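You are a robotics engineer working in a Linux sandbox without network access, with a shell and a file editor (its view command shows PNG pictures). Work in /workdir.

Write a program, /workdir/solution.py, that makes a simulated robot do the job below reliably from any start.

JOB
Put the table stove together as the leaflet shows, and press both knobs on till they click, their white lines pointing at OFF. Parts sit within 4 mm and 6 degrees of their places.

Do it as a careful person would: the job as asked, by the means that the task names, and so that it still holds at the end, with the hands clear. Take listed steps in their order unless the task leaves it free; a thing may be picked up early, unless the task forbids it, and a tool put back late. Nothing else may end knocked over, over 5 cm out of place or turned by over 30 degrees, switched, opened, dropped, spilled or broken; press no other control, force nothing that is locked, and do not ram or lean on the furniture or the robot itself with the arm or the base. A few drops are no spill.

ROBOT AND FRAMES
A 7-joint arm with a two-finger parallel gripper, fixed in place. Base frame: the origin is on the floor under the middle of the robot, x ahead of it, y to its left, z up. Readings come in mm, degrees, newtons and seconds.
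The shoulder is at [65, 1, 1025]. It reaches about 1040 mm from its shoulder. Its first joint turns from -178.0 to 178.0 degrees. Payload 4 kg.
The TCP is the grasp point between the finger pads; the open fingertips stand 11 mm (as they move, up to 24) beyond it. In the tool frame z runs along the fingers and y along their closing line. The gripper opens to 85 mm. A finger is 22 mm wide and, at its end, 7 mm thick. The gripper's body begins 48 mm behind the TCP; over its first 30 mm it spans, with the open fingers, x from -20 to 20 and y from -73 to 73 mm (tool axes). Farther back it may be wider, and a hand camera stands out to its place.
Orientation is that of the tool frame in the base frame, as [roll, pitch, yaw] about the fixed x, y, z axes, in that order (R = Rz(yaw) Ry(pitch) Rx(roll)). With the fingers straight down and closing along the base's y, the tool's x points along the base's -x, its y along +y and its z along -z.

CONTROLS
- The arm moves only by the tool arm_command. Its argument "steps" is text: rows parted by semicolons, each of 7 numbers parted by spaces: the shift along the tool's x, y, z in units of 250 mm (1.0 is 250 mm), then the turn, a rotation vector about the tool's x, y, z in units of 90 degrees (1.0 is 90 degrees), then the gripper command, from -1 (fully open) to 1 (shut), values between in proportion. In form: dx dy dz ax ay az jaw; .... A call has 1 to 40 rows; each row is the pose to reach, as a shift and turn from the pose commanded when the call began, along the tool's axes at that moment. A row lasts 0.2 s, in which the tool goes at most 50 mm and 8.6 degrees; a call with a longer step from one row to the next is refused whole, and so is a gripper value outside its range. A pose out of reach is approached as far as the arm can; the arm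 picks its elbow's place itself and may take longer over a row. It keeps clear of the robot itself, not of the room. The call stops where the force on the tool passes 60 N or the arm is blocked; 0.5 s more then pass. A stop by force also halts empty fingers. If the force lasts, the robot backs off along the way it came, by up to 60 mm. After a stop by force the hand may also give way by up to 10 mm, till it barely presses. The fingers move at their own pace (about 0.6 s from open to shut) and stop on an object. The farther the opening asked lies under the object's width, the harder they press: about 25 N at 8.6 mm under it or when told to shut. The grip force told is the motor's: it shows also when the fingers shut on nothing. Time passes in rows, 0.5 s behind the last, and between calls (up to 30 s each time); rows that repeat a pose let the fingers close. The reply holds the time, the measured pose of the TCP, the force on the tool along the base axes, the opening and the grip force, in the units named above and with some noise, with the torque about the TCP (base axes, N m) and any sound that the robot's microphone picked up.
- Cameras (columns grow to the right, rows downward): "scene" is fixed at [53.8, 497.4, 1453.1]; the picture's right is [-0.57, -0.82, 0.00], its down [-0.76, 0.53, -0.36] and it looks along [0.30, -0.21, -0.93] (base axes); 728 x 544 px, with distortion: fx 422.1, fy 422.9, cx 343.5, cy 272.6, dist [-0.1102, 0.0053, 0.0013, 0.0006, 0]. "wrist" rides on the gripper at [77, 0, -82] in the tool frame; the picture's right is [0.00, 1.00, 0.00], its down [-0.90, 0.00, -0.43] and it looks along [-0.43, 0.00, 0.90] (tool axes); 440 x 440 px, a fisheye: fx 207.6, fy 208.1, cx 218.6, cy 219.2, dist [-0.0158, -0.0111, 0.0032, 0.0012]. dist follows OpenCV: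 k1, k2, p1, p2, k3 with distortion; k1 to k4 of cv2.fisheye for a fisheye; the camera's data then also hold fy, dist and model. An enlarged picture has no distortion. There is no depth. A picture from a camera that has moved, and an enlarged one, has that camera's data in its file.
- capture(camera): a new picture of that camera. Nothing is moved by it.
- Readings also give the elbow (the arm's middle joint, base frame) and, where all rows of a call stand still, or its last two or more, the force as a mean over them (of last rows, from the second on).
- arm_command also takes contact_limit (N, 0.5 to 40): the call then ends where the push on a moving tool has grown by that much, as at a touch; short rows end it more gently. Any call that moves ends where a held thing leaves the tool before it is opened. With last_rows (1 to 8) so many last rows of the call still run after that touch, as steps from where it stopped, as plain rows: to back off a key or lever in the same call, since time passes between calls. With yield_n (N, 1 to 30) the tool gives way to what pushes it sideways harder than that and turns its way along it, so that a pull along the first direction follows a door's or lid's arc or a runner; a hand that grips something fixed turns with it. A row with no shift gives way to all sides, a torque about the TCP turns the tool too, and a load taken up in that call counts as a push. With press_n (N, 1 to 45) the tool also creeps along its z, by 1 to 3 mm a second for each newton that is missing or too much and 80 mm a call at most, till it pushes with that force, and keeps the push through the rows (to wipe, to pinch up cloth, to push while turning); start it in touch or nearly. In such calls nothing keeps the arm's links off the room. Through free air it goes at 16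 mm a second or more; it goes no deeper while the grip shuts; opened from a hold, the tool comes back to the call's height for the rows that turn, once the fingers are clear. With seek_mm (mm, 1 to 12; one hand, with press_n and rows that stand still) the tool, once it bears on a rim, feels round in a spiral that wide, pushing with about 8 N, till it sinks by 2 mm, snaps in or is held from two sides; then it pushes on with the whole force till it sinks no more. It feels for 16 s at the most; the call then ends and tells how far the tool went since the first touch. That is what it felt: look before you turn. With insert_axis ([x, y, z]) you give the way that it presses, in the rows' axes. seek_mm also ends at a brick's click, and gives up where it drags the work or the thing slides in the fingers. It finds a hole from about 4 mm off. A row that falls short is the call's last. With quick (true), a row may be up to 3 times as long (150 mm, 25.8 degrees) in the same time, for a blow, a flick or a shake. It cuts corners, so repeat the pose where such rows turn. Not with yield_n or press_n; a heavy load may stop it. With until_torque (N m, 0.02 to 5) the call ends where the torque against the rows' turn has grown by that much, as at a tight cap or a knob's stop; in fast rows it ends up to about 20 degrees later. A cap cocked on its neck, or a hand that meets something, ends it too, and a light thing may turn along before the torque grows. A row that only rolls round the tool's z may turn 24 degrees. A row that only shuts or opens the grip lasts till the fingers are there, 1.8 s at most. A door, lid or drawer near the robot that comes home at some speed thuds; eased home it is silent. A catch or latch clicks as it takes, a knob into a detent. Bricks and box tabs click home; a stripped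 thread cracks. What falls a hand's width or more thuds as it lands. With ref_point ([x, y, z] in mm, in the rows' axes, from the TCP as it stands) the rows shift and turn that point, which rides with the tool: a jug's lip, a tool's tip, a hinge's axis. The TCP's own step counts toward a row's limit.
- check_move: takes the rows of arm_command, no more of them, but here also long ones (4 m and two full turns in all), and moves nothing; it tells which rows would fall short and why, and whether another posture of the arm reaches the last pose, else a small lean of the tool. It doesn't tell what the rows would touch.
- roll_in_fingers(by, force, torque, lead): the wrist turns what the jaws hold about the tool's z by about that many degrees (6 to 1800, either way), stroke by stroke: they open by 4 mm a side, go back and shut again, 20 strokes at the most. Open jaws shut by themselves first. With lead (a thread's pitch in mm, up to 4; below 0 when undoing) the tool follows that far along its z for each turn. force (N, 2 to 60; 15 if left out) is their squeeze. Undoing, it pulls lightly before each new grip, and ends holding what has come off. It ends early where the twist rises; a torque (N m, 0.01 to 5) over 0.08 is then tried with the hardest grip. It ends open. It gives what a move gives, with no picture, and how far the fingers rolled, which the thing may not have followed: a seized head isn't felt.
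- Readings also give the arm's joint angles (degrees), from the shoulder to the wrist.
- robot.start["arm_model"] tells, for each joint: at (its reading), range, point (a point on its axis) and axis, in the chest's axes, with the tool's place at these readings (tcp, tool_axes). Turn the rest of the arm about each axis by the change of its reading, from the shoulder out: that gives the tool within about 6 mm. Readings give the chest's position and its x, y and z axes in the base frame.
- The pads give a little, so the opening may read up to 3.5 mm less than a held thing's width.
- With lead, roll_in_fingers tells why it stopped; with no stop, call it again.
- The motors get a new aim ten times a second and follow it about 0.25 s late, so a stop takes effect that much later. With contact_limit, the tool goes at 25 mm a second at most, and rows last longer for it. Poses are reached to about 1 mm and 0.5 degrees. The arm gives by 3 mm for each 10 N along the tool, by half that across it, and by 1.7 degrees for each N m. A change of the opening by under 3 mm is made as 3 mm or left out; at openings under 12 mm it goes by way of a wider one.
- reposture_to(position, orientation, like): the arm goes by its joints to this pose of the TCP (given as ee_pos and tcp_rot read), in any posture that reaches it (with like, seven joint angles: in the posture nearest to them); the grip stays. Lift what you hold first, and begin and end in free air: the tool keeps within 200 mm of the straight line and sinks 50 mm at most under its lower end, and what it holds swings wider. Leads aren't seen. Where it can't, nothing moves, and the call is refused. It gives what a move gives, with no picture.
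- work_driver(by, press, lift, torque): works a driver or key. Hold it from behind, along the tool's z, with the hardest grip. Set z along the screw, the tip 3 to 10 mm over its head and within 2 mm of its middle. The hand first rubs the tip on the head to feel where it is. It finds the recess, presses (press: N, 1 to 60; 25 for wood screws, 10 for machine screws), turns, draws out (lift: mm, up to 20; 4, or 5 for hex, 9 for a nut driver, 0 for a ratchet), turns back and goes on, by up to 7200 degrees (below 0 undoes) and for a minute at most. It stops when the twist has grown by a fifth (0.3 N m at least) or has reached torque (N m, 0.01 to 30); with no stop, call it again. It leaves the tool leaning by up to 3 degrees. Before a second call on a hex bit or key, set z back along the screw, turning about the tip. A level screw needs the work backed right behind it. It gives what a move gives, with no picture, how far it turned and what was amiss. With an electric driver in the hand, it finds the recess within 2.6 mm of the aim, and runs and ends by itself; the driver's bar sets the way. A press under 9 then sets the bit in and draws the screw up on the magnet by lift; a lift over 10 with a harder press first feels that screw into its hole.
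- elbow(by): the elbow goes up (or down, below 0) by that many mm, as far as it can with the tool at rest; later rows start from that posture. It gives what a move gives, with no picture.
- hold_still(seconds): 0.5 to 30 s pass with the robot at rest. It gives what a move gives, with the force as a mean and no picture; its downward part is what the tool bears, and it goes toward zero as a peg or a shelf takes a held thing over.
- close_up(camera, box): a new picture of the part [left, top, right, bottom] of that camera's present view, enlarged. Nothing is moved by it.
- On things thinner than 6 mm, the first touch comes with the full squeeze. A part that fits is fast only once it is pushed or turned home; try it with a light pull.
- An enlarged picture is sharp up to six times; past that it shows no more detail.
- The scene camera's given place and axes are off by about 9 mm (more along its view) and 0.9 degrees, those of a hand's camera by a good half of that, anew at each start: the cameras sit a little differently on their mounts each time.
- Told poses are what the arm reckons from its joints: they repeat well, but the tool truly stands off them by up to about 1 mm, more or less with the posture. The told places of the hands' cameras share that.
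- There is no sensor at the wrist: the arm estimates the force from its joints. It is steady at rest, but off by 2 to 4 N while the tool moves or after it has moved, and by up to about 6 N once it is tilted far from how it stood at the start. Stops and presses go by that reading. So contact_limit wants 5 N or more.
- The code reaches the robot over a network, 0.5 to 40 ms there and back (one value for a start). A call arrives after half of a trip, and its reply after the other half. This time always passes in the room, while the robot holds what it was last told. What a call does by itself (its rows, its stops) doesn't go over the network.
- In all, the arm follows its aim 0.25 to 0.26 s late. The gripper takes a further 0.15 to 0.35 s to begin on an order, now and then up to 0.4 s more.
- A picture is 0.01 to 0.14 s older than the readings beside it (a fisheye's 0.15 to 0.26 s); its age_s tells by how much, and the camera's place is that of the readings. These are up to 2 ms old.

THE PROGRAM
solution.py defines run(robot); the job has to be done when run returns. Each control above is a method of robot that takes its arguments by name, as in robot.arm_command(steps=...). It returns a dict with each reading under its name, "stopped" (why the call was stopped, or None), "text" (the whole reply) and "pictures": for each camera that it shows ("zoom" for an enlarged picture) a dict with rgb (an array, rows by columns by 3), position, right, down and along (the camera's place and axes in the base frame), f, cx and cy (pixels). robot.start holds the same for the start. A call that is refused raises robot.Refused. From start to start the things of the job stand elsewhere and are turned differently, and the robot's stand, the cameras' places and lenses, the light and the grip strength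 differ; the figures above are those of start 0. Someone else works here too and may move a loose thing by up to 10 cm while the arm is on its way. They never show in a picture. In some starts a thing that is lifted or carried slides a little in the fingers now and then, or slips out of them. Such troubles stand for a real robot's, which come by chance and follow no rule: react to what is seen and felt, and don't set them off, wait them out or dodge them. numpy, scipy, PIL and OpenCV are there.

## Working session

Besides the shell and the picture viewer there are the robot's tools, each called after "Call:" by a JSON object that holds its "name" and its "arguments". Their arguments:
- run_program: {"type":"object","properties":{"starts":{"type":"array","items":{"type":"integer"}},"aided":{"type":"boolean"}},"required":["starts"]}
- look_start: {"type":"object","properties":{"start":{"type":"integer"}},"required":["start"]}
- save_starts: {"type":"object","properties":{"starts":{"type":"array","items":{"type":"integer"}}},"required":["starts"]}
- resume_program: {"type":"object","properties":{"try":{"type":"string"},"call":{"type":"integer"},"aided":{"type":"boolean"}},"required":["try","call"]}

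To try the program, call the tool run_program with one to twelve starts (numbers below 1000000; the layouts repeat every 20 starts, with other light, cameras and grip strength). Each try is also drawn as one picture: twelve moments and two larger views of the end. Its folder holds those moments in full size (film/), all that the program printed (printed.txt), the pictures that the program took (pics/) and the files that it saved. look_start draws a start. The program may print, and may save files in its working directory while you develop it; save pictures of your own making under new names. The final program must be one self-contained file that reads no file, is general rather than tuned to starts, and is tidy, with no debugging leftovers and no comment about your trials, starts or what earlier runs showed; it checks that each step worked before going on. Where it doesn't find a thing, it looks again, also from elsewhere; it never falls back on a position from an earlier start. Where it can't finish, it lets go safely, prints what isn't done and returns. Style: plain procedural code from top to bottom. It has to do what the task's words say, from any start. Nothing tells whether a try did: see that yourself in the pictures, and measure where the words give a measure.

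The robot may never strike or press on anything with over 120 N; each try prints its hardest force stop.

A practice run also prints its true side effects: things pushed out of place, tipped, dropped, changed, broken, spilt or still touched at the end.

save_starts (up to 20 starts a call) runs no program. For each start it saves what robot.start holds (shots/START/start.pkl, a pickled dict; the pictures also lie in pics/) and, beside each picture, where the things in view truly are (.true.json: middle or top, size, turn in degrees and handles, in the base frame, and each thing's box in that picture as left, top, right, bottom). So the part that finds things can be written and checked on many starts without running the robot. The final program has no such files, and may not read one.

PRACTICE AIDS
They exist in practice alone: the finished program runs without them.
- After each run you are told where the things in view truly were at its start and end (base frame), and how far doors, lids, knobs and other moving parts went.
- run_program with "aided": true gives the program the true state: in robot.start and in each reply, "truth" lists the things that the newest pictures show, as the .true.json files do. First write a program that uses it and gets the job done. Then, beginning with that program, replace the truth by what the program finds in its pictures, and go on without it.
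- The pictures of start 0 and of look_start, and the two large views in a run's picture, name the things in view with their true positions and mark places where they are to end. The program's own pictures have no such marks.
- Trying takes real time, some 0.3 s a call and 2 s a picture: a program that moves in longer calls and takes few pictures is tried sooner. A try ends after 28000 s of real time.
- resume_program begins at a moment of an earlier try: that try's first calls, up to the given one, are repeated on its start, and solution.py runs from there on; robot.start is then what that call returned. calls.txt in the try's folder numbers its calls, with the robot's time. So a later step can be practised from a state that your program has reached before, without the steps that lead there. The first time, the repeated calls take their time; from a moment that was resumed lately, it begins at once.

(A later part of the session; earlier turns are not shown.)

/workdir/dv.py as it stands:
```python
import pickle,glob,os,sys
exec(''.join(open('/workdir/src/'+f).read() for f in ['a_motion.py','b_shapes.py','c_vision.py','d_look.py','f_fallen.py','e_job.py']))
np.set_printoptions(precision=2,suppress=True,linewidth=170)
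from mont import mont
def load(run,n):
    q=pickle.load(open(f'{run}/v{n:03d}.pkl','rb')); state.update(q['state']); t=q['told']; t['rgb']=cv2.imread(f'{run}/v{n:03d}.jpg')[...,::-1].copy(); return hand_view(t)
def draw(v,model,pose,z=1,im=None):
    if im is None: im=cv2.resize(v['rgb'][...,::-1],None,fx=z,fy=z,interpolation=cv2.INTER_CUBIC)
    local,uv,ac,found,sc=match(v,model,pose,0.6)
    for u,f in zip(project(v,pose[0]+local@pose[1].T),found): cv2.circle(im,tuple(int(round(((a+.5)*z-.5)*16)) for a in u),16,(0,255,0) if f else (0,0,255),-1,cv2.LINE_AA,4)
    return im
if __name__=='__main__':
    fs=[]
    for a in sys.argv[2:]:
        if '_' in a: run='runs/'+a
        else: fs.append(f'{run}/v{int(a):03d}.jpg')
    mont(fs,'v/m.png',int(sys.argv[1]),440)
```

Call:
{"name": "run_program", "arguments": {"starts": [131,0,2,4,5,7,9,14], "aided": true}}

```text
start 131: the program ran to its end; ended at 803 s after 638 calls; force stops 0; side effects: none; picture: runs/029_start131/film.png
truly, at the start (base frame, mm): table stove middle [545.0, 402.0, 782.0], turned -45.0 degrees; drip tray middle [46.0, 647.0, 746.0], turned -136.0 degrees; large burner cup middle [126.0, 536.0, 756.0], turned 49.0 degrees; large burner head middle [246.0, 417.0, 749.0], turned -141.0 degrees; pan support middle [311.0, 841.0, 772.0], turned -67.0 degrees; drip tray middle [694.0, -64.0, 746.0], turned 73.0 degrees; small burner cup middle [629.0, 66.0, 756.0], turned 141.0 degrees; small burner head middle [553.0, 130.0, 749.0], turned 99.0 degrees; pan support middle [880.0, 159.0, 772.0], turned -82.0 degrees; simmer cap middle [225.0, 324.0, 749.0], turned 34.0 degrees; stove knob middle [316.0, 370.0, 753.0], turned -51.0 degrees; stove knob middle [401.0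, 243.0, 753.0], turned -113.0 degrees
truly, at the end (base frame, mm): table stove middle [545.0, 402.0, 782.0], turned -45.0 degrees; drip tray middle [461.0, 526.0, 816.0], turned -142.0 degrees; large burner cup middle [462.0, 526.0, 828.0], turned 10.0 degrees; large burner head middle [462.0, 527.0, 847.0], turned -149.0 degrees; pan support middle [462.0, 527.0, 842.0], turned -45.0 degrees; drip tray middle [656.0, 337.0, 816.0], turned 106.0 degrees; small burner cup middle [654.0, 336.0, 828.0], turned 143.0 degrees; small burner head middle [654.0, 336.0, 847.0], turned 97.0 degrees; pan support middle [655.0, 336.0, 842.0], turned -134.0 degrees; simmer cap middle [463.0, 527.0, 858.0], turned 26.0 degrees; stove knob middle [438.0, 374.0, 824.0], turned -45.0 degrees; stove knob middle [502.0, 311.0, 824.0], turned -45.0 degrees; stove leaflet middle [743.0, 598.0, 873.0], turned -41.0 degrees
The stove is put together, with both knobs at OFF.

start 0: the program ran to its end; ended at 283 s after 172 calls; force stops 0; side effects: none; picture: runs/029_start0/film.png
truly, at the start (base frame, mm): table stove middle [508.0, 479.0, 782.0], turned -46.0 degrees; drip tray middle [117.0, 695.0, 746.0], turned -61.0 degrees; large burner cup middle [173.0, 529.0, 756.0], turned 41.0 degrees; large burner head middle [257.0, 424.0, 749.0], turned -8.0 degrees; pan support middle [256.0, 853.0, 772.0], turned 63.0 degrees; drip tray middle [677.0, 94.0, 746.0], turned 42.0 degrees; small burner cup middle [504.0, 183.0, 756.0], turned 35.0 degrees; small burner head middle [433.0, 224.0, 749.0], turned -37.0 degrees; pan support middle [908.0, 300.0, 772.0], turned 52.0 degrees; simmer cap middle [286.0, 691.0, 749.0], turned -103.0 degrees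; stove knob middle [328.0, 349.0, 753.0], turned 32.0 degrees; stove knob middle [393.0, 293.0, 753.0], turned 82.0 degrees
truly, at the end (base frame, mm): table stove middle [508.0, 479.0, 782.0], turned -46.0 degrees; drip tray middle [261.0, 655.0, 790.0], turned -85.0 degrees; large burner cup middle [173.0, 529.0, 756.0], turned 41.0 degrees; large burner head middle [257.0, 424.0, 749.0], turned -8.0 degrees; pan support middle [256.0, 853.0, 772.0], turned 63.0 degrees; drip tray middle [677.0, 94.0, 746.0], turned 42.0 degrees; small burner cup middle [504.0, 183.0, 756.0], turned 35.0 degrees; small burner head middle [433.0, 224.0, 749.0], turned -37.0 degrees; pan support middle [908.0, 300.0, 772.0], turned 52.0 degrees; simmer cap middle [286.0, 691.0, 749.0], turned -103.0 degrees; stove knob middle [328.0, 349.0, 753.0], turned 32.0 degrees; stove knob middle [393.0, 293.0, 753.0], turned 82.0 degrees; stove leaflet middle [765.0, 670.0, 873.0], turned -48.0 degrees
Not done: tray, tray, large cup, small cup, large head, small head, cap, support, support, knob, knob

start 2: the program ran to its end; ended at 384 s after 246 calls; force stops 0; side effects: none; picture: runs/029_start2/film.png
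truly, at the start (base frame, mm): table stove middle [455.0, 521.0, 782.0], turned -52.0 degrees; drip tray middle [-27.0, 720.0, 746.0], turned -144.0 degrees; large burner cup middle [82.0, 563.0, 756.0], turned -86.0 degrees; large burner head middle [164.0, 476.0, 749.0], turned -63.0 degrees; pan support middle [214.0, 857.0, 772.0], turned -27.0 degrees; drip tray middle [631.0, 18.0, 746.0], turned -9.0 degrees; small burner cup middle [540.0, 133.0, 756.0], turned 158.0 degrees; small burner head middle [407.0, 263.0, 749.0], turned -45.0 degrees; pan support middle [828.0, 237.0, 772.0], turned 154.0 degrees; simmer cap middle [205.0, 413.0, 749.0], turned -61.0 degrees; stove knob middle [259.0, 345.0, 753.0], turned -153.0 degrees; stove knob middle [329.0, 309.0, 753.0], turned -75.0 degrees
truly, at the end (base frame, mm): table stove middle [455.0, 521.0, 782.0], turned -52.0 degrees; drip tray middle [390.0, 655.0, 816.0], turned -174.0 degrees; large burner cup middle [82.0, 563.0, 756.0], turned -86.0 degrees; large burner head middle [164.0, 476.0, 749.0], turned -63.0 degrees; pan support middle [214.0, 857.0, 772.0], turned -27.0 degrees; drip tray middle [592.0, 241.0, 780.0], turned 6.0 degrees; small burner cup middle [540.0, 133.0, 756.0], turned 158.0 degrees; small burner head middle [407.0, 263.0, 749.0], turned -45.0 degrees; pan support middle [828.0, 237.0, 772.0], turned 154.0 degrees; simmer cap middle [205.0, 413.0, 749.0], turned -61.0 degrees; stove knob middle [259.0, 345.0, 753.0], turned -153.0 degrees; stove knob middle [329.0, 309.0, 753.0], turned -75.0 degrees; stove leaflet middle [674.0, 720.0, 873.0], turned -47.0 degrees
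Not done: tray, large cup, small cup, large head, small head, cap, support, support, knob, knob

start 4: the program ran to its end; ended at 394 s after 249 calls; force stops 0; side effects: none; picture: runs/029_start4/film.png
truly, at the start (base frame, mm): table stove middle [444.0, 446.0, 782.0], turned -46.0 degrees; drip tray middle [51.0, 601.0, 746.0], turned 122.0 degrees; large burner cup middle [153.0, 458.0, 756.0], turned 62.0 degrees; large burner head middle [243.0, 357.0, 749.0], turned -69.0 degrees; pan support middle [304.0, 848.0, 772.0], turned -39.0 degrees; drip tray middle [635.0, -26.0, 746.0], turned -27.0 degrees; small burner cup middle [440.0, 99.0, 756.0], turned 87.0 degrees; small burner head middle [368.0, 157.0, 749.0], turned -31.0 degrees; pan support middle [755.0, 168.0, 772.0], turned -30.0 degrees; simmer cap middle [189.0, 306.0, 749.0], turned -48.0 degrees; stove knob middle [236.0, 243.0, 753.0], turned 110.0 degrees; stove knob middle [320.0, 219.0, 753.0], turned -50.0 degrees
truly, at the end (base frame, mm): table stove middle [444.0, 446.0, 782.0], turned -46.0 degrees; drip tray middle [364.0, 571.0, 816.0], turned 29.0 degrees; large burner cup middle [153.0, 458.0, 756.0], turned 62.0 degrees; large burner head middle [243.0, 357.0, 749.0], turned -69.0 degrees; pan support middle [304.0, 848.0, 772.0], turned -39.0 degrees; drip tray middle [608.0, 199.0, 785.0], turned -10.0 degrees; small burner cup middle [440.0, 99.0, 756.0], turned 87.0 degrees; small burner head middle [368.0, 157.0, 749.0], turned -31.0 degrees; pan support middle [755.0, 168.0, 772.0], turned -30.0 degrees; simmer cap middle [189.0, 306.0, 749.0], turned -48.0 degrees; stove knob middle [236.0, 243.0, 753.0], turned 110.0 degrees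; stove knob middle [320.0, 219.0, 753.0], turned -50.0 degrees
Not done: tray, large cup, small cup, large head, small head, cap, support, support, knob, knob

start 5: the program ran to its end; ended at 526 s after 318 calls; force stops 0; side effects: none; picture: runs/029_start5/film.png
truly, at the start (base frame, mm): table stove middle [592.0, 456.0, 782.0], turned 137.0 degrees; drip tray middle [121.0, 649.0, 746.0], turned -33.0 degrees; large burner cup middle [240.0, 503.0, 756.0], turned 66.0 degrees; large burner head middle [290.0, 417.0, 749.0], turned -65.0 degrees; pan support middle [375.0, 810.0, 772.0], turned 64.0 degrees; drip tray middle [767.0, 69.0, 746.0], turned -108.0 degrees; small burner cup middle [374.0, 279.0, 756.0], turned 137.0 degrees; small burner head middle [475.0, 197.0, 749.0], turned -91.0 degrees; pan support middle [927.0, 211.0, 772.0], turned 61.0 degrees; simmer cap middle [432.0, 308.0, 749.0], turned -138.0 degrees; stove knob middle [392.0, 378.0, 753.0], turned 130.0 degrees; stove knob middle [532.0, 246.0, 753.0], turned -60.0 degrees
truly, at the end (base frame, mm): table stove middle [592.0, 456.0, 782.0], turned 137.0 degrees; drip tray middle [316.0, 590.0, 784.0], turned -39.0 degrees; large burner cup middle [240.0, 503.0, 756.0], turned 66.0 degrees; large burner head middle [290.0, 417.0, 749.0], turned -65.0 degrees; pan support middle [375.0, 810.0, 772.0], turned 64.0 degrees; drip tray middle [678.0, 335.0, 816.0], turned -78.0 degrees; small burner cup middle [374.0, 279.0, 756.0], turned 137.0 degrees; small burner head middle [475.0, 197.0, 749.0], turned -91.0 degrees; pan support middle [927.0, 211.0, 772.0], turned 61.0 degrees; simmer cap middle [432.0, 308.0, 749.0], turned -138.0 degrees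; stove knob middle [392.0, 378.0, 753.0], turned 130.0 degrees; stove knob middle [532.0, 246.0, 753.0], turned -60.0 degrees; stove leaflet middle [791.0, 670.0, 873.0], turned -53.0 degrees
Not done: tray, large cup, small cup, large head, small head, cap, support, support, knob, knob

start 7: the program ran to its end; ended at 404 s after 251 calls; force stops 0; side effects: none; picture: runs/029_start7/film.png
truly, at the start (base frame, mm): table stove middle [476.0, 511.0, 782.0], turned -49.0 degrees; drip tray middle [34.0, 665.0, 746.0], turned -136.0 degrees; large burner cup middle [118.0, 529.0, 756.0], turned -45.0 degrees; large burner head middle [233.0, 445.0, 749.0], turned -16.0 degrees; pan support middle [189.0, 805.0, 772.0], turned -20.0 degrees; drip tray middle [678.0, 97.0, 746.0], turned -150.0 degrees; small burner cup middle [520.0, 181.0, 756.0], turned 2.0 degrees; small burner head middle [419.0, 206.0, 749.0], turned -45.0 degrees; pan support middle [874.0, 261.0, 772.0], turned 102.0 degrees; simmer cap middle [282.0, 392.0, 749.0], turned 91.0 degrees; stove knob middle [337.0, 338.0, 753.0], turned -39.0 degrees; stove knob middle [360.0, 268.0, 753.0], turned 69.0 degrees
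truly, at the end (base frame, mm): table stove middle [476.0, 511.0, 782.0], turned -49.0 degrees; drip tray middle [403.0, 641.0, 816.0], turned 176.0 degrees; large burner cup middle [118.0, 529.0, 756.0], turned -45.0 degrees; large burner head middle [233.0, 445.0, 749.0], turned -16.0 degrees; pan support middle [189.0, 806.0, 772.0], turned -19.0 degrees; drip tray middle [641.0, 252.0, 781.0], turned -140.0 degrees; small burner cup middle [520.0, 181.0, 756.0], turned 2.0 degrees; small burner head middle [419.0, 206.0, 749.0], turned -45.0 degrees; pan support middle [874.0, 261.0, 772.0], turned 102.0 degrees; simmer cap middle [282.0, 392.0, 749.0], turned 91.0 degrees; stove knob middle [337.0, 338.0, 753.0], turned -39.0 degrees; stove knob middle [360.0, 268.0, 753.0], turned 69.0 degrees; stove leaflet middle [651.0, 756.0, 873.0], turned -51.0 degrees
Not done: tray, large cup, small cup, large head, small head, cap, support, support, knob, knob

start 9: the program ran to its end; ended at 854 s after 669 calls; force stops 0; side effects: none; picture: runs/029_start9/film.png
truly, at the start (base frame, mm): table stove middle [569.0, 458.0, 782.0], turned -46.0 degrees; drip tray middle [138.0, 674.0, 746.0], turned -101.0 degrees; large burner cup middle [233.0, 509.0, 756.0], turned -71.0 degrees; large burner head middle [330.0, 397.0, 749.0], turned -114.0 degrees; pan support middle [300.0, 844.0, 772.0], turned 82.0 degrees; drip tray middle [750.0, 88.0, 746.0], turned -23.0 degrees; small burner cup middle [538.0, 188.0, 756.0], turned -99.0 degrees; small burner head middle [852.0, 279.0, 749.0], turned 110.0 degrees; pan support middle [969.0, 194.0, 772.0], turned -32.0 degrees; simmer cap middle [305.0, 319.0, 749.0], turned -121.0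 degrees; stove knob middle [381.0, 310.0, 753.0], turned -26.0 degrees; stove knob middle [450.0, 264.0, 753.0], turned -140.0 degrees
truly, at the end (base frame, mm): table stove middle [569.0, 458.0, 782.0], turned -46.0 degrees; drip tray middle [490.0, 584.0, 816.0], turned -150.0 degrees; large burner cup middle [490.0, 584.0, 828.0], turned -91.0 degrees; large burner head middle [490.0, 584.0, 847.0], turned -119.0 degrees; pan support middle [490.0, 584.0, 842.0], turned 134.0 degrees; drip tray middle [678.0, 390.0, 816.0], turned 28.0 degrees; small burner cup middle [676.0, 390.0, 828.0], turned -96.0 degrees; small burner head middle [677.0, 390.0, 847.0], turned 83.0 degrees; pan support middle [678.0, 390.0, 842.0], turned -47.0 degrees; simmer cap middle [491.0, 584.0, 858.0], turned -126.0 degrees; stove knob middle [462.0, 432.0, 824.0], turned -46.0 degrees; stove knob middle [525.0, 368.0, 824.0], turned -46.0 degrees; stove leaflet middle [713.0, 708.0, 873.0], turned -44.0 degrees
The stove is put together, with both knobs at OFF.

start 14: the program ran to its end; ended at 405 s after 249 calls; force stops 0; side effects: none; picture: runs/029_start14/film.png
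truly, at the start (base frame, mm): table stove middle [449.0, 584.0, 782.0], turned -44.0 degrees; drip tray middle [-20.0, 711.0, 746.0], turned -119.0 degrees; large burner cup middle [124.0, 550.0, 756.0], turned -142.0 degrees; large burner head middle [245.0, 485.0, 749.0], turned -50.0 degrees; pan support middle [165.0, 872.0, 772.0], turned -115.0 degrees; drip tray middle [710.0, 114.0, 746.0], turned -149.0 degrees; small burner cup middle [498.0, 228.0, 756.0], turned -157.0 degrees; small burner head middle [602.0, 250.0, 749.0], turned -14.0 degrees; pan support middle [886.0, 324.0, 772.0], turned 96.0 degrees; simmer cap middle [93.0, 612.0, 749.0], turned 56.0 degrees; stove knob middle [377.0, 403.0, 753.0], turned 127.0 degrees; stove knob middle [396.0, 287.0, 753.0], turned 155.0 degrees
truly, at the end (base frame, mm): table stove middle [449.0, 584.0, 782.0], turned -44.0 degrees; drip tray middle [365.0, 707.0, 816.0], turned -157.0 degrees; large burner cup middle [124.0, 550.0, 756.0], turned -142.0 degrees; large burner head middle [245.0, 485.0, 749.0], turned -50.0 degrees; pan support middle [165.0, 872.0, 772.0], turned -115.0 degrees; drip tray middle [629.0, 332.0, 781.0], turned -132.0 degrees; small burner cup middle [498.0, 228.0, 756.0], turned -157.0 degrees; small burner head middle [602.0, 250.0, 749.0], turned -14.0 degrees; pan support middle [886.0, 324.0, 772.0], turned 96.0 degrees; simmer cap middle [93.0, 612.0, 749.0], turned 56.0 degrees; stove knob middle [377.0, 403.0, 753.0], turned 127.0 degrees; stove knob middle [396.0, 287.0, 753.0], turned 155.0 degrees
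Not done: tray, large cup, small cup, large head, small head, cap, support, support, knob, knob
```

```bash
cd /workdir && for d in runs/029_start*; do echo "== $d"; grep -h "DROP\|find_leaning\|take  -> False\|Error" $d/log.txt | cut -c1-190 | head -12; done
```

```text
== runs/029_start0
 [88 p30] DROP tray part from [-283.  -55.   28.] to (array([-289.,  -54.,  -20.]), [261.0, 655.0, 790.0], 'tilt', 46)
 [96 p34] find_leaning (tray) -> None <tray [429.2 663.5 865.6]y-9.9t46.1 s1.12> <support [906.6 299.1 739.7]y6.0t0.0 s0.69> <support [257.6 853.  739.7]y18.0t0.0 s0.66> <tray [678.1  96.1 7
 [106 p40] find_leaning (tray) -> None <tray [434.4 659.1 865.1]y-9.9t46.1 s1.13> <support [906.6 299.1 739.7]y6.0t0.0 s0.69> <support [257.5 852.  739.7]y18.0t0.0 s0.66> <tray [678.1  96.1 
 [116 p46] find_leaning (tray) -> None <tray [438.9 659.2 861.9]y-10.0t46.2 s1.13> <support [906.6 299.1 739.7]y6.0t0.0 s0.69> <support [258.9 852.9 739.7]y18.0t0.0 s0.67> <tray [678.1  96.1
 [126 p52] find_leaning (tray) -> None <tray [454.5 675.3 839.8]y-8.2t44.1 s1.18> <support [906.6 299.1 739.7]y6.0t0.0 s0.69> <support [257.  851.2 739.7]y18.0t0.0 s0.66> <tray [678.1  96.1 
 [136 p58] find_leaning (tray) -> None <tray [442.8 676.  847.9]y-8.5t44.0 s1.13> <support [906.6 299.1 739.7]y6.0t0.0 s0.69> <support [257.9 851.7 739.7]y18.0t0.0 s0.66> <tray [678.1  96.1 
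 [146 p64] find_leaning (tray) -> None <tray [437.2 660.4 861.9]y-10.0t46.2 s1.14> <support [906.6 299.1 739.7]y6.0t0.0 s0.69> <support [256.6 851.4 739.7]y18.0t0.0 s0.65> <tray [678.1  96.1
 [156 p70] find_leaning (tray) -> None <tray [441.5 656.4 862.1]y-9.7t46.0 s1.16> <support [906.6 299.1 739.7]y6.0t0.0 s0.69> <support [257.3 851.5 739.7]y18.0t0.0 s0.66> <tray [678.1  96.1 
 [166 p76] find_leaning (tray) -> None <tray [440.6 658.1 861.4]y-10.0t46.2 s1.12> <support [906.6 299.1 739.7]y6.0t0.0 s0.69> <support [257.5 851.4 739.7]y18.0t0.0 s0.67> <tray [678.1  96.1
== runs/029_start131
 [86 p30] DROP tray edge from [-516. -177.   29.] to (array([-518., -176.,  -64.]), [45.0, 650.0, 746.0], 'tilt', 0)
 [154 p43] DROP tray edge from [289. -98.  30.] to (array([334., -95., -64.]), [708.0, 109.0, 746.0], 'tilt', 0)
 [386 p92] DROP support edge from [-276.   81.   85.] to (array([-280.,   89.,    4.]), [401.0, 671.0, 814.0], 'tilt', 39)
 [393 p95] find_leaning (support) -> None <support [410.7 656.1 786.4]y74.8t38.2 s1.06> <support [878.7 159.6 740. ]y54.0t0.0 s0.70>
 [453 p106] DROP support edge from [310.  50.  72.] to (array([315.,  60.,   3.]), [803.0, 232.0, 813.0], 'tilt', 33)
 [460 p109] find_leaning (support) -> None <support [792.1 247.3 783.3]y29.3t33.0 s0.96>
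 [520 p124] find_leaning (support) -> None <support [787.1 272.7 785.5]y19.2t37.8 s1.07>
== runs/029_start14
 [88 p30] DROP tray edge from [-304. -128.   30.] to (array([-312., -126.,  -28.]), [129.0, 715.0, 782.0], 'tilt', 35)
 [99 p37] find_leaning (tray) -> None <tray [131.1 711.4 776.6]y5.3t34.6 s1.19> <support [886.4 324.2 739.9]y51.0t0.0 s0.70> <support [164.6 871.9 739.9]y21.0t0.0 s0.66> <tray [706.3 116.3 7
 [163 p48] DROP tray edge from [316. -58.  30.] to (array([315., -57., -29.]), [629.0, 332.0, 781.0], 'tilt', 34)
 [171 p52] find_leaning (tray) -> None <tray [637.  529.4 846.1]y-9.8t43.3 s1.11> <support [886.4 324.2 739.9]y51.0t0.0 s0.70> <support [163.  871.2 739.9]y21.0t0.0 s0.68>
 [181 p58] find_leaning (tray) -> None <tray [643.5 530.3 841.2]y-9.9t43.6 s1.13> <support [886.4 324.2 739.9]y51.0t0.0 s0.70> <support [163.  871.2 739.9]y21.0t0.0 s0.68>
 [191 p64] find_leaning (tray) -> None <tray [635.2 525.4 850.1]y-9.8t43.5 s1.12> <support [886.4 324.2 739.9]y51.0t0.0 s0.70> <support [163.  871.2 739.9]y21.0t0.0 s0.68>
 [201 p70] find_leaning (tray) -> None <tray [642.  529.5 843. ]y-9.8t43.4 s1.16> <support [886.4 324.2 739.9]y51.0t0.0 s0.70> <support [163.  871.2 739.9]y21.0t0.0 s0.68>
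 [211 p76] find_leaning (tray) -> None <tray [637.9 538.4 839.8]y-9.7t42.9 s1.12> <support [886.4 324.2 739.9]y51.0t0.0 s0.70> <support [163.  871.2 739.9]y21.0t0.0 s0.68>
 [223 p82] find_leaning (tray) -> None <tray [646.4 539.3 833.2]y-9.7t43.4 s1.06> <support [886.4 324.2 739.9]y51.0t0.0 s0.70> <support [163.  871.2 739.9]y21.0t0.0 s0.68>
 [233 p88] find_leaning (tray) -> None <tray [637.3 529.9 846.1]y-9.8t43.3 s1.14> <support [886.4 324.2 739.9]y51.0t0.0 s0.70> <support [163.  871.2 739.9]y21.0t0.0 s0.68>
 [243 p94] find_leaning (tray) -> None <tray [643.2 525.8 844.6]y-9.8t43.6 s1.10> <support [886.4 324.2 739.9]y51.0t0.0 s0.70> <support [163.  871.2 739.9]y21.0t0.0 s0.68>
== runs/029_start2
 [88 p30] DROP tray edge from [-279. -110.   29.] to (array([-300., -109.,  -26.]), [181.0, 703.0, 785.0], 'tilt', 39)
 [98 p36] find_leaning (tray) -> None <tray [184.9 698.8 782.2]y6.6t38.9 s1.08> <support [828.1 236.5 741. ]y18.0t0.0 s0.70> <support [215.8 855.7 741. ]y18.0t0.0 s0.64> <tray [629.6  19.6 7
 [162 p47] DROP tray edge from [310. -57.  30.] to (array([316., -59., -31.]), [592.0, 241.0, 780.0], 'tilt', 33)
 [170 p51] find_leaning (tray) -> None <tray [635.5 468.  841.7]y-6.3t35.4 s1.08> <support [828.1 236.5 741. ]y18.0t0.0 s0.70> <support [213.5 858.2 741. ]y18.0t0.0 s0.64>
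 [180 p57] find_leaning (tray) -> None <tray [638.9 464.6 842.9]y-6.4t35.2 s1.11> <support [828.1 236.5 741. ]y18.0t0.0 s0.70> <support [213.5 858.2 741. ]y18.0t0.0 s0.64>
 [190 p63] find_leaning (tray) -> None <tray [637.2 462.6 843.7]y-6.4t35.6 s1.02> <support [828.1 236.5 741. ]y18.0t0.0 s0.70> <support [213.5 858.2 741. ]y18.0t0.0 s0.64>
 [200 p69] find_leaning (tray) -> None <tray [636.  473.2 834.8]y-3.9t39.7 s1.04> <support [828.1 236.5 741. ]y18.0t0.0 s0.70> <support [213.5 858.2 741. ]y18.0t0.0 s0.64>
 [210 p75] find_leaning (tray) -> None <tray [624.9 459.2 849.1]y-4.2t39.9 s1.05> <support [828.1 236.5 741. ]y18.0t0.0 s0.70> <support [213.5 858.2 741. ]y18.0t0.0 s0.64>
 [220 p81] find_leaning (tray) -> None <tray [632.4 460.1 844.9]y-4.1t39.9 s1.07> <support [828.1 236.5 741. ]y18.0t0.0 s0.70> <support [213.5 858.2 741. ]y18.0t0.0 s0.64>
 [230 p87] find_leaning (tray) -> None <tray [660.3 460.9 839.3]y-6.1t35.2 s1.12> <support [828.1 236.5 741. ]y18.0t0.0 s0.70> <support [213.5 858.2 741. ]y18.0t0.0 s0.64>
 [240 p93] find_leaning (tray) -> None <tray [666.  472.6 830.2]y-6.3t35.3 s1.08> <support [828.1 236.5 741. ]y18.0t0.0 s0.70> <support [213.5 858.2 741. ]y18.0t0.0 s0.64>
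== runs/029_start4
 [87 p30] DROP tray edge from [-270.  -87.   30.] to (array([-292.,  -83.,  -21.]), [173.0, 605.0, 788.0], 'tilt', 43)
 [94 p33] find_leaning (tray) -> None <tray [175.1 600.8 782.5]y9.2t43.0 s1.07> <support [754.3 168.1 739.2]y15.0t0.0 s0.76> <support [302.8 847.3 739.2]y6.0t0.0 s0.65> <tray [633.8 -25.2 73
 [157 p44] DROP tray edge from [263. -51.  31.] to (array([302., -52., -24.]), [608.0, 199.0, 785.0], 'tilt', 38)
 [166 p49] find_leaning (tray) -> None <tray [594.3 456.5 819.2]y-9.6t44.8 s1.21> <support [751.9 168.6 739.2]y15.0t0.0 s0.71> <support [302.8 847.3 739.2]y6.0t0.0 s0.65>
 [177 p55] find_leaning (tray) -> None <tray [630.8 360.2 860.6]y-9.6t45.5 s1.11> <support [752.7 168.5 739.2]y15.0t0.0 s0.69> <support [302.8 847.3 739.2]y6.0t0.0 s0.65>
 [189 p61] find_leaning (tray) -> None <tray [595.9 453.3 820.5]y-9.7t44.8 s1.21> <support [752.2 168.4 739.2]y15.0t0.0 s0.70> <support [302.8 847.3 739.2]y6.0t0.0 s0.65>
 [201 p68] find_leaning (tray) -> None <tray [594.6 437.1 832.3]y-9.7t45.3 s1.20> <support [752.4 168.2 739.2]y15.0t0.0 s0.71> <support [302.8 847.3 739.2]y6.0t0.0 s0.65>
 [212 p75] find_leaning (tray) -> None <tray [596.  438.9 830.7]y-9.7t45.1 s1.22> <support [752.6 167.6 739.2]y15.0t0.0 s0.71> <support [302.8 847.3 739.2]y6.0t0.0 s0.65>
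 [222 p81] find_leaning (tray) -> None <tray [589.9 472.3 812. ]y-9.7t44.9 s1.24> <support [752.1 168.3 739.2]y15.0t0.0 s0.71> <support [302.8 847.3 739.2]y6.0t0.0 s0.65>
 [233 p88] find_leaning (tray) -> None <tray [614.7 387.8 852.6]y-9.5t45.4 s1.14> <support [752.5 167.8 739.2]y15.0t0.0 s0.70> <support [302.8 847.3 739.2]y6.0t0.0 s0.65>
 [243 p94] find_leaning (tray) -> None <tray [590.3 483.  804.1]y-9.5t44.3 s1.24> <support [752.2 168.2 739.2]y15.0t0.0 s0.72> <support [302.8 847.3 739.2]y6.0t0.0 s0.65>
== runs/029_start5
 [87 p29] DROP tray edge from [-286.  114.   30.] to (array([-304.,  114.,  -28.]), [746.0, 158.0, 784.0], 'tilt', 37)
 [98 p36] find_leaning (tray) -> None <tray [775.5 376.9 848.5]y-8.2t40.5 s0.99> <support [925.  211.4 741.6]y15.0t0.0 s0.71> <support [373.8 811.  741.6]y18.0t0.0 s0.70> <tray [122.5 649.  
 [109 p43] find_leaning (tray) -> None <tray [888.    6.3 760.6]y12.7t50.9 s1.07> <support [925.  210.5 741.6]y15.0t0.0 s0.72> <support [373.8 811.  741.6]y18.0t0.0 s0.70> <tray [122.5 649. 
 [121 p51] find_leaning (tray) -> None <tray [880.2   5.3 767.1]y12.6t51.0 s1.06> <support [925.7 211.2 741.6]y15.0t0.0 s0.71> <support [373.8 811.  741.6]y18.0t0.0 s0.70> <tray [122.5 649. 
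 [133 p59] find_leaning (tray) -> None <tray [887.5  15.5 768.9]y12.6t51.1 s1.07> <support [925.2 212.1 741.6]y15.0t0.0 s0.70> <support [373.8 811.  741.6]y18.0t0.0 s0.70> <tray [122.5 649. 
 [144 p66] find_leaning (tray) -> None <tray [876.2   4.7 769.6]y13.0t51.1 s1.06> <support [925.4 210.9 741.6]y15.0t0.0 s0.71> <support [373.8 811.  741.6]y18.0t0.0 s0.70> <tray [122.5 649. 
 [155 p73] find_leaning (tray) -> None <tray [887.3  12.6 766.9]y12.7t51.1 s1.05> <support [925.3 211.7 741.6]y15.0t0.0 s0.72> <support [373.8 811.  741.6]y18.0t0.0 s0.70> <tray [122.5 649. 
 [165 p79] find_leaning (tray) -> None <tray [880.4  -0.3 761.7]y12.9t51.0 s1.05> <support [925.1 210.5 741.6]y15.0t0.0 s0.71> <support [373.8 811.  741.6]y18.0t0.0 s0.70> <tray [122.5 649. 
 [179 p89] find_leaning (tray) -> None <tray [742.8 160.  780.1]y5.9t36.8 s1.08> <support [924.6 210.8 741.6]y15.0t0.0 s0.71> <support [373.8 811.  741.6]y18.0t0.0 s0.70> <tray [122.5 649.  
 [238 p100] DROP tray edge from [275.  89.  29.] to (array([304.,  88., -28.]), [316.0, 590.0, 784.0], 'tilt', 37)
 [245 p103] find_leaning (tray) -> None <tray [550.1 621.1 844. ]y-8.0t40.7 s1.08> <support [373.8 811.  741.6]y18.0t0.0 s0.70> <support [925.8 209.4 741.6]y15.0t0.0 s0.66>
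 [254 p108] find_leaning (tray) -> None <tray [527.  624.2 856.8]y-8.1t41.1 s1.00> <support [377.4 808.5 741.6]y18.0t0.0 s0.69> <support [925.8 209.4 741.6]y15.0t0.0 s0.66>
== runs/029_start7
 [88 p30] DROP tray edge from [-263.  -96.   29.] to (array([-284., -105.,  -18.]), [203.0, 663.0, 792.0], 'tilt', 48)
 [97 p35] find_leaning (tray) -> None <tray [419.1 722.8 836.6]y-10.0t41.1 s0.95> <support [875.1 261.6 740.2]y57.0t0.0 s0.69> <tray [679.1  96.6 740.2]y0.0t0.0 s0.65> <support [190.  806.3 
 [108 p42] find_leaning (tray) -> None <tray [185.4 666.5 780.4]y5.4t38.4 s1.13> <support [875.1 261.6 740.2]y57.0t0.0 s0.69> <tray [679.1  96.6 740.2]y0.0t0.0 s0.65> <support [190.2 805.5 7
 [167 p53] DROP tray edge from [299. -48.  29.] to (array([314., -48., -29.]), [641.0, 252.0, 781.0], 'tilt', 34)
 [175 p57] find_leaning (tray) -> None <tray [644.4 501.9 818.6]y-7.9t45.9 s1.06> <support [875.1 261.6 740.2]y57.0t0.0 s0.69> <support [189.8 805.8 740.2]y24.0t0.0 s0.67>
 [185 p63] find_leaning (tray) -> None <tray [649.1 512.2 808.5]y-7.8t45.8 s0.99> <support [875.1 261.6 740.2]y57.0t0.0 s0.69> <support [189.8 805.8 740.2]y24.0t0.0 s0.67>
 [195 p69] find_leaning (tray) -> None <tray [640.4 504.7 820.1]y-7.9t45.8 s1.07> <support [875.1 261.6 740.2]y57.0t0.0 s0.69> <support [189.8 805.8 740.2]y24.0t0.0 s0.67>
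 [205 p75] find_leaning (tray) -> None <tray [641.5 506.3 817.8]y-8.0t45.7 s1.07> <support [875.1 261.6 740.2]y57.0t0.0 s0.69> <support [189.8 805.8 740.2]y24.0t0.0 s0.67>
 [215 p81] find_leaning (tray) -> None <tray [643.4 496.7 823.1]y-7.9t46.1 s1.02> <support [875.1 261.6 740.2]y57.0t0.0 s0.69> <support [189.8 805.8 740.2]y24.0t0.0 s0.67>
 [225 p87] find_leaning (tray) -> None <tray [640.4 515.1 813. ]y-7.9t45.6 s1.08> <support [875.1 261.6 740.2]y57.0t0.0 s0.69> <support [189.8 805.8 740.2]y24.0t0.0 s0.67>
 [235 p93] find_leaning (tray) -> None <tray [634.7 516.2 817.2]y-8.0t45.5 s1.12> <support [875.1 261.6 740.2]y57.0t0.0 s0.69> <support [189.8 805.8 740.2]y24.0t0.0 s0.67>
 [245 p99] find_leaning (tray) -> None <tray [643.1 501.3 820.4]y-8.0t46.0 s1.04> <support [875.1 261.6 740.2]y57.0t0.0 s0.69> <support [189.8 805.8 740.2]y24.0t0.0 s0.67>
== runs/029_start9
 [85 p30] DROP tray edge from [-280.  -60.   30.] to (array([-315.,  -63.,  -29.]), [298.0, 650.0, 780.0], 'tilt', 34)
 [93 p34] find_leaning (tray) -> None <tray [301.1 647.8 774.8]y5.4t33.5 s1.16> <support [970.2 194.2 739.3]y12.0t0.0 s0.72> <support [301.3 844.8 739.3]y36.0t0.0 s0.71> <tray [751.2  90.2 7
 [154 p45] DROP tray edge from [276. -53.  29.] to (array([299., -53., -23.]), [731.0, 214.0, 786.0], 'tilt', 40)
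 [161 p48] find_leaning (tray) -> None <tray [617.5  47.2 791.3]y-16.2t56.7 s1.07> <support [970.2 194.2 739.3]y12.0t0.0 s0.72> <support [301.3 844.8 739.3]y36.0t0.0 s0.71>
 [172 p53] find_leaning (tray) -> None <tray [516.3 139.  780.4]y-16.2t56.5 s1.07> <support [970.2 194.2 739.3]y12.0t0.0 s0.72> <support [301.3 844.8 739.3]y36.0t0.0 s0.71>
 [184 p58] find_leaning (tray) -> None <tray [728.2 217.3 780.2]y5.3t39.7 s1.10> <support [970.2 194.2 739.3]y12.0t0.0 s0.72> <support [301.3 844.8 739.3]y36.0t0.0 s0.71>
 [418 p106] DROP support stove from [-177.   36.   85.] to (array([-179.,   30.,   42.]), [460.0, 616.0, 851.0], 'tilt', 7)
 [443 p115] find_leaning (support) -> None <support [463.5 614.9 816.6]y79.7t6.1 s0.97> <support [968.  195.5 739.3]y12.0t0.0 s0.73>
 [502 p126] DROP support edge from [280.  63.  75.] to (array([307.,  56.,   4.]), [815.0, 284.0, 813.0], 'tilt', 39)
 [512 p132] find_leaning (support) -> None 
 [520 p138] find_leaning (support) -> None 
 [524 p140] find_leaning (support) -> None 
```

```bash
cd /workdir && grep -A14 "DROP" runs/029_start14/log.txt | cut -c1-150 | sed -n 1,40p; python3 dv.py 4 029_start14 49 51 52 029_start0 32 029_start4 46 029_start9 128 029_start5 31 029_start7 32
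```

```text
 [88 p30] DROP tray edge from [-304. -128.   30.] to (array([-312., -126.,  -28.]), [129.0, 715.0, 782.0], 'tilt', 35)
  [94 p32] measure (tray [162.1 866.9 739.9]y0.0t0.0 3) -> ([162.2 866.2 739.9]y0.0t0.0 0.33) 
  [95 p33] measure (tray [133.6 721.9 739.9]y0.0t0.0 3) -> ([131.5 720.8 739.9]y0.0t0.0 0.24) 
 [95 p33] look_around  -> None support[886, 324]0.70 support[165, 872]0.66 cap[93, 613]0.83 small head[601, 251]0.76 tray[706, 116]0.59 knob[378, 404]
 [99 p37] find_leaning (tray) -> None <tray [131.1 711.4 776.6]y5.3t34.6 s1.19> <support [886.4 324.2 739.9]y51.0t0.0 s0.70> <support [164.6 871.9 739
 [99 p37] plan_grip  -> (91.28 27 66.68) 
 [103 p38] look_around  -> None support[886, 324]0.70 support[163, 871]0.68 cap[93, 613]0.83 small head[601, 251]0.76 tray[706, 116]0.59 knob[378, 404
 [104 p39] measure (tray [131.1 711.4 776.6]y5.3t34.6 12) -> ([131.2 711.5 776.6]y5.3t34.6 0.87) 
 [104 p39] plan_grip  -> (91.28 27 66.68) 
  [108 p40] measure (tray [131.2 711.5 776.6]y5.3t34.6 4) -> ([131.2 711.6 776.6]y5.3t34.6 0.94) 
  [119 p41] check_hold  -> True [-2.6 -0.5 30.9] tilt [-23.7 -20.6  -9.3] q 0.82 gap 48.0
 [119 p41] take  -> True 
  [123 p42] check_hold  -> True [-2.7  0.1 30.9] tilt [0.2 0.3 0.1] q 0.95 gap 48.0
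  [124 p43] measure (large tube [364.1 705.4 809.9]y-43.7t0.0 6) -> ([364.3 705.3 809.9]y-43.7t0.0 1.00) 
  [130 p43] lower  -> -0.02 [364.6 706.  809.9] F[-3.1 -1.   1.3]
--
 [163 p48] DROP tray edge from [316. -58.  30.] to (array([315., -57., -29.]), [629.0, 332.0, 781.0], 'tilt', 34)
  [169 p50] measure (tray [622.5 336.9 739.9]y0.0t0.0 3) -> ([623.5 334.  739.9]y0.0t0.0 0.20) 
 [169 p50] look_around  -> None support[886, 324]0.70 support[163, 871]0.68 cap[93, 613]0.83 large head[242, 489]0.67 knob[395, 289]0.69 large cup[124
 [171 p52] find_leaning (tray) -> None <tray [637.  529.4 846.1]y-9.8t43.3 s1.11> <support [886.4 324.2 739.9]y51.0t0.0 s0.70> <support [163.  871.2 7
 [171 p52] plan_grip  -> (46.28 45 46.10) 
 [172 p52] SHORT [641.5 535.  950.3] [619.  464.  950.2] [40.1, 70.2, 23.9, 2.2, -23.5, 102.3, 7.4] out of reach, approached as far as the arm can: ro
 [174 p53] look_around  -> None support[886, 324]0.70 support[163, 871]0.68 cap[93, 613]0.83 large head[242, 489]0.67 knob[395, 289]0.69 large cup[124
 [175 p54] measure (tray [637.  529.4 846.1]y-9.8t43.3 12) -> ([631.6 529.8 843.6]y-9.5t43.1 0.15) 
  [179 p56] measure (tray [633.4 336.1 739.9]y0.0t0.0 3) -> ([634.7 335.2 739.9]y0.0t0.0 0.24) 
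 [179 p56] look_around  -> None support[886, 324]0.70 support[163, 871]0.68 cap[93, 613]0.83 large head[242, 489]0.67 knob[395, 289]0.69 small head[60
 [181 p58] find_leaning (tray) -> None <tray [643.5 530.3 841.2]y-9.9t43.6 s1.13> <support [886.4 324.2 739.9]y51.0t0.0 s0.70> <support [163.  871.2 7
 [181 p58] plan_grip  -> (46.28 45 46.10) 
 [182 p58] SHORT [648.2 535.9 945.3] [622.8 459.3 947.6] [40.4, 69.6, 36.5, 4.2, -35.8, 101.6, 8.6] out of reach, approached as far as the arm can: ro
 [184 p59] look_around  -> None support[886, 324]0.70 support[163, 871]0.68 cap[93, 613]0.83 large head[242, 489]0.67 knob[395, 289]0.69 small head[60
 [185 p60] measure (tray [643.5 530.3 841.2]y-9.9t43.6 12) -> ([644.  540.4 838.7]y-9.9t43.9 0.17) 
```

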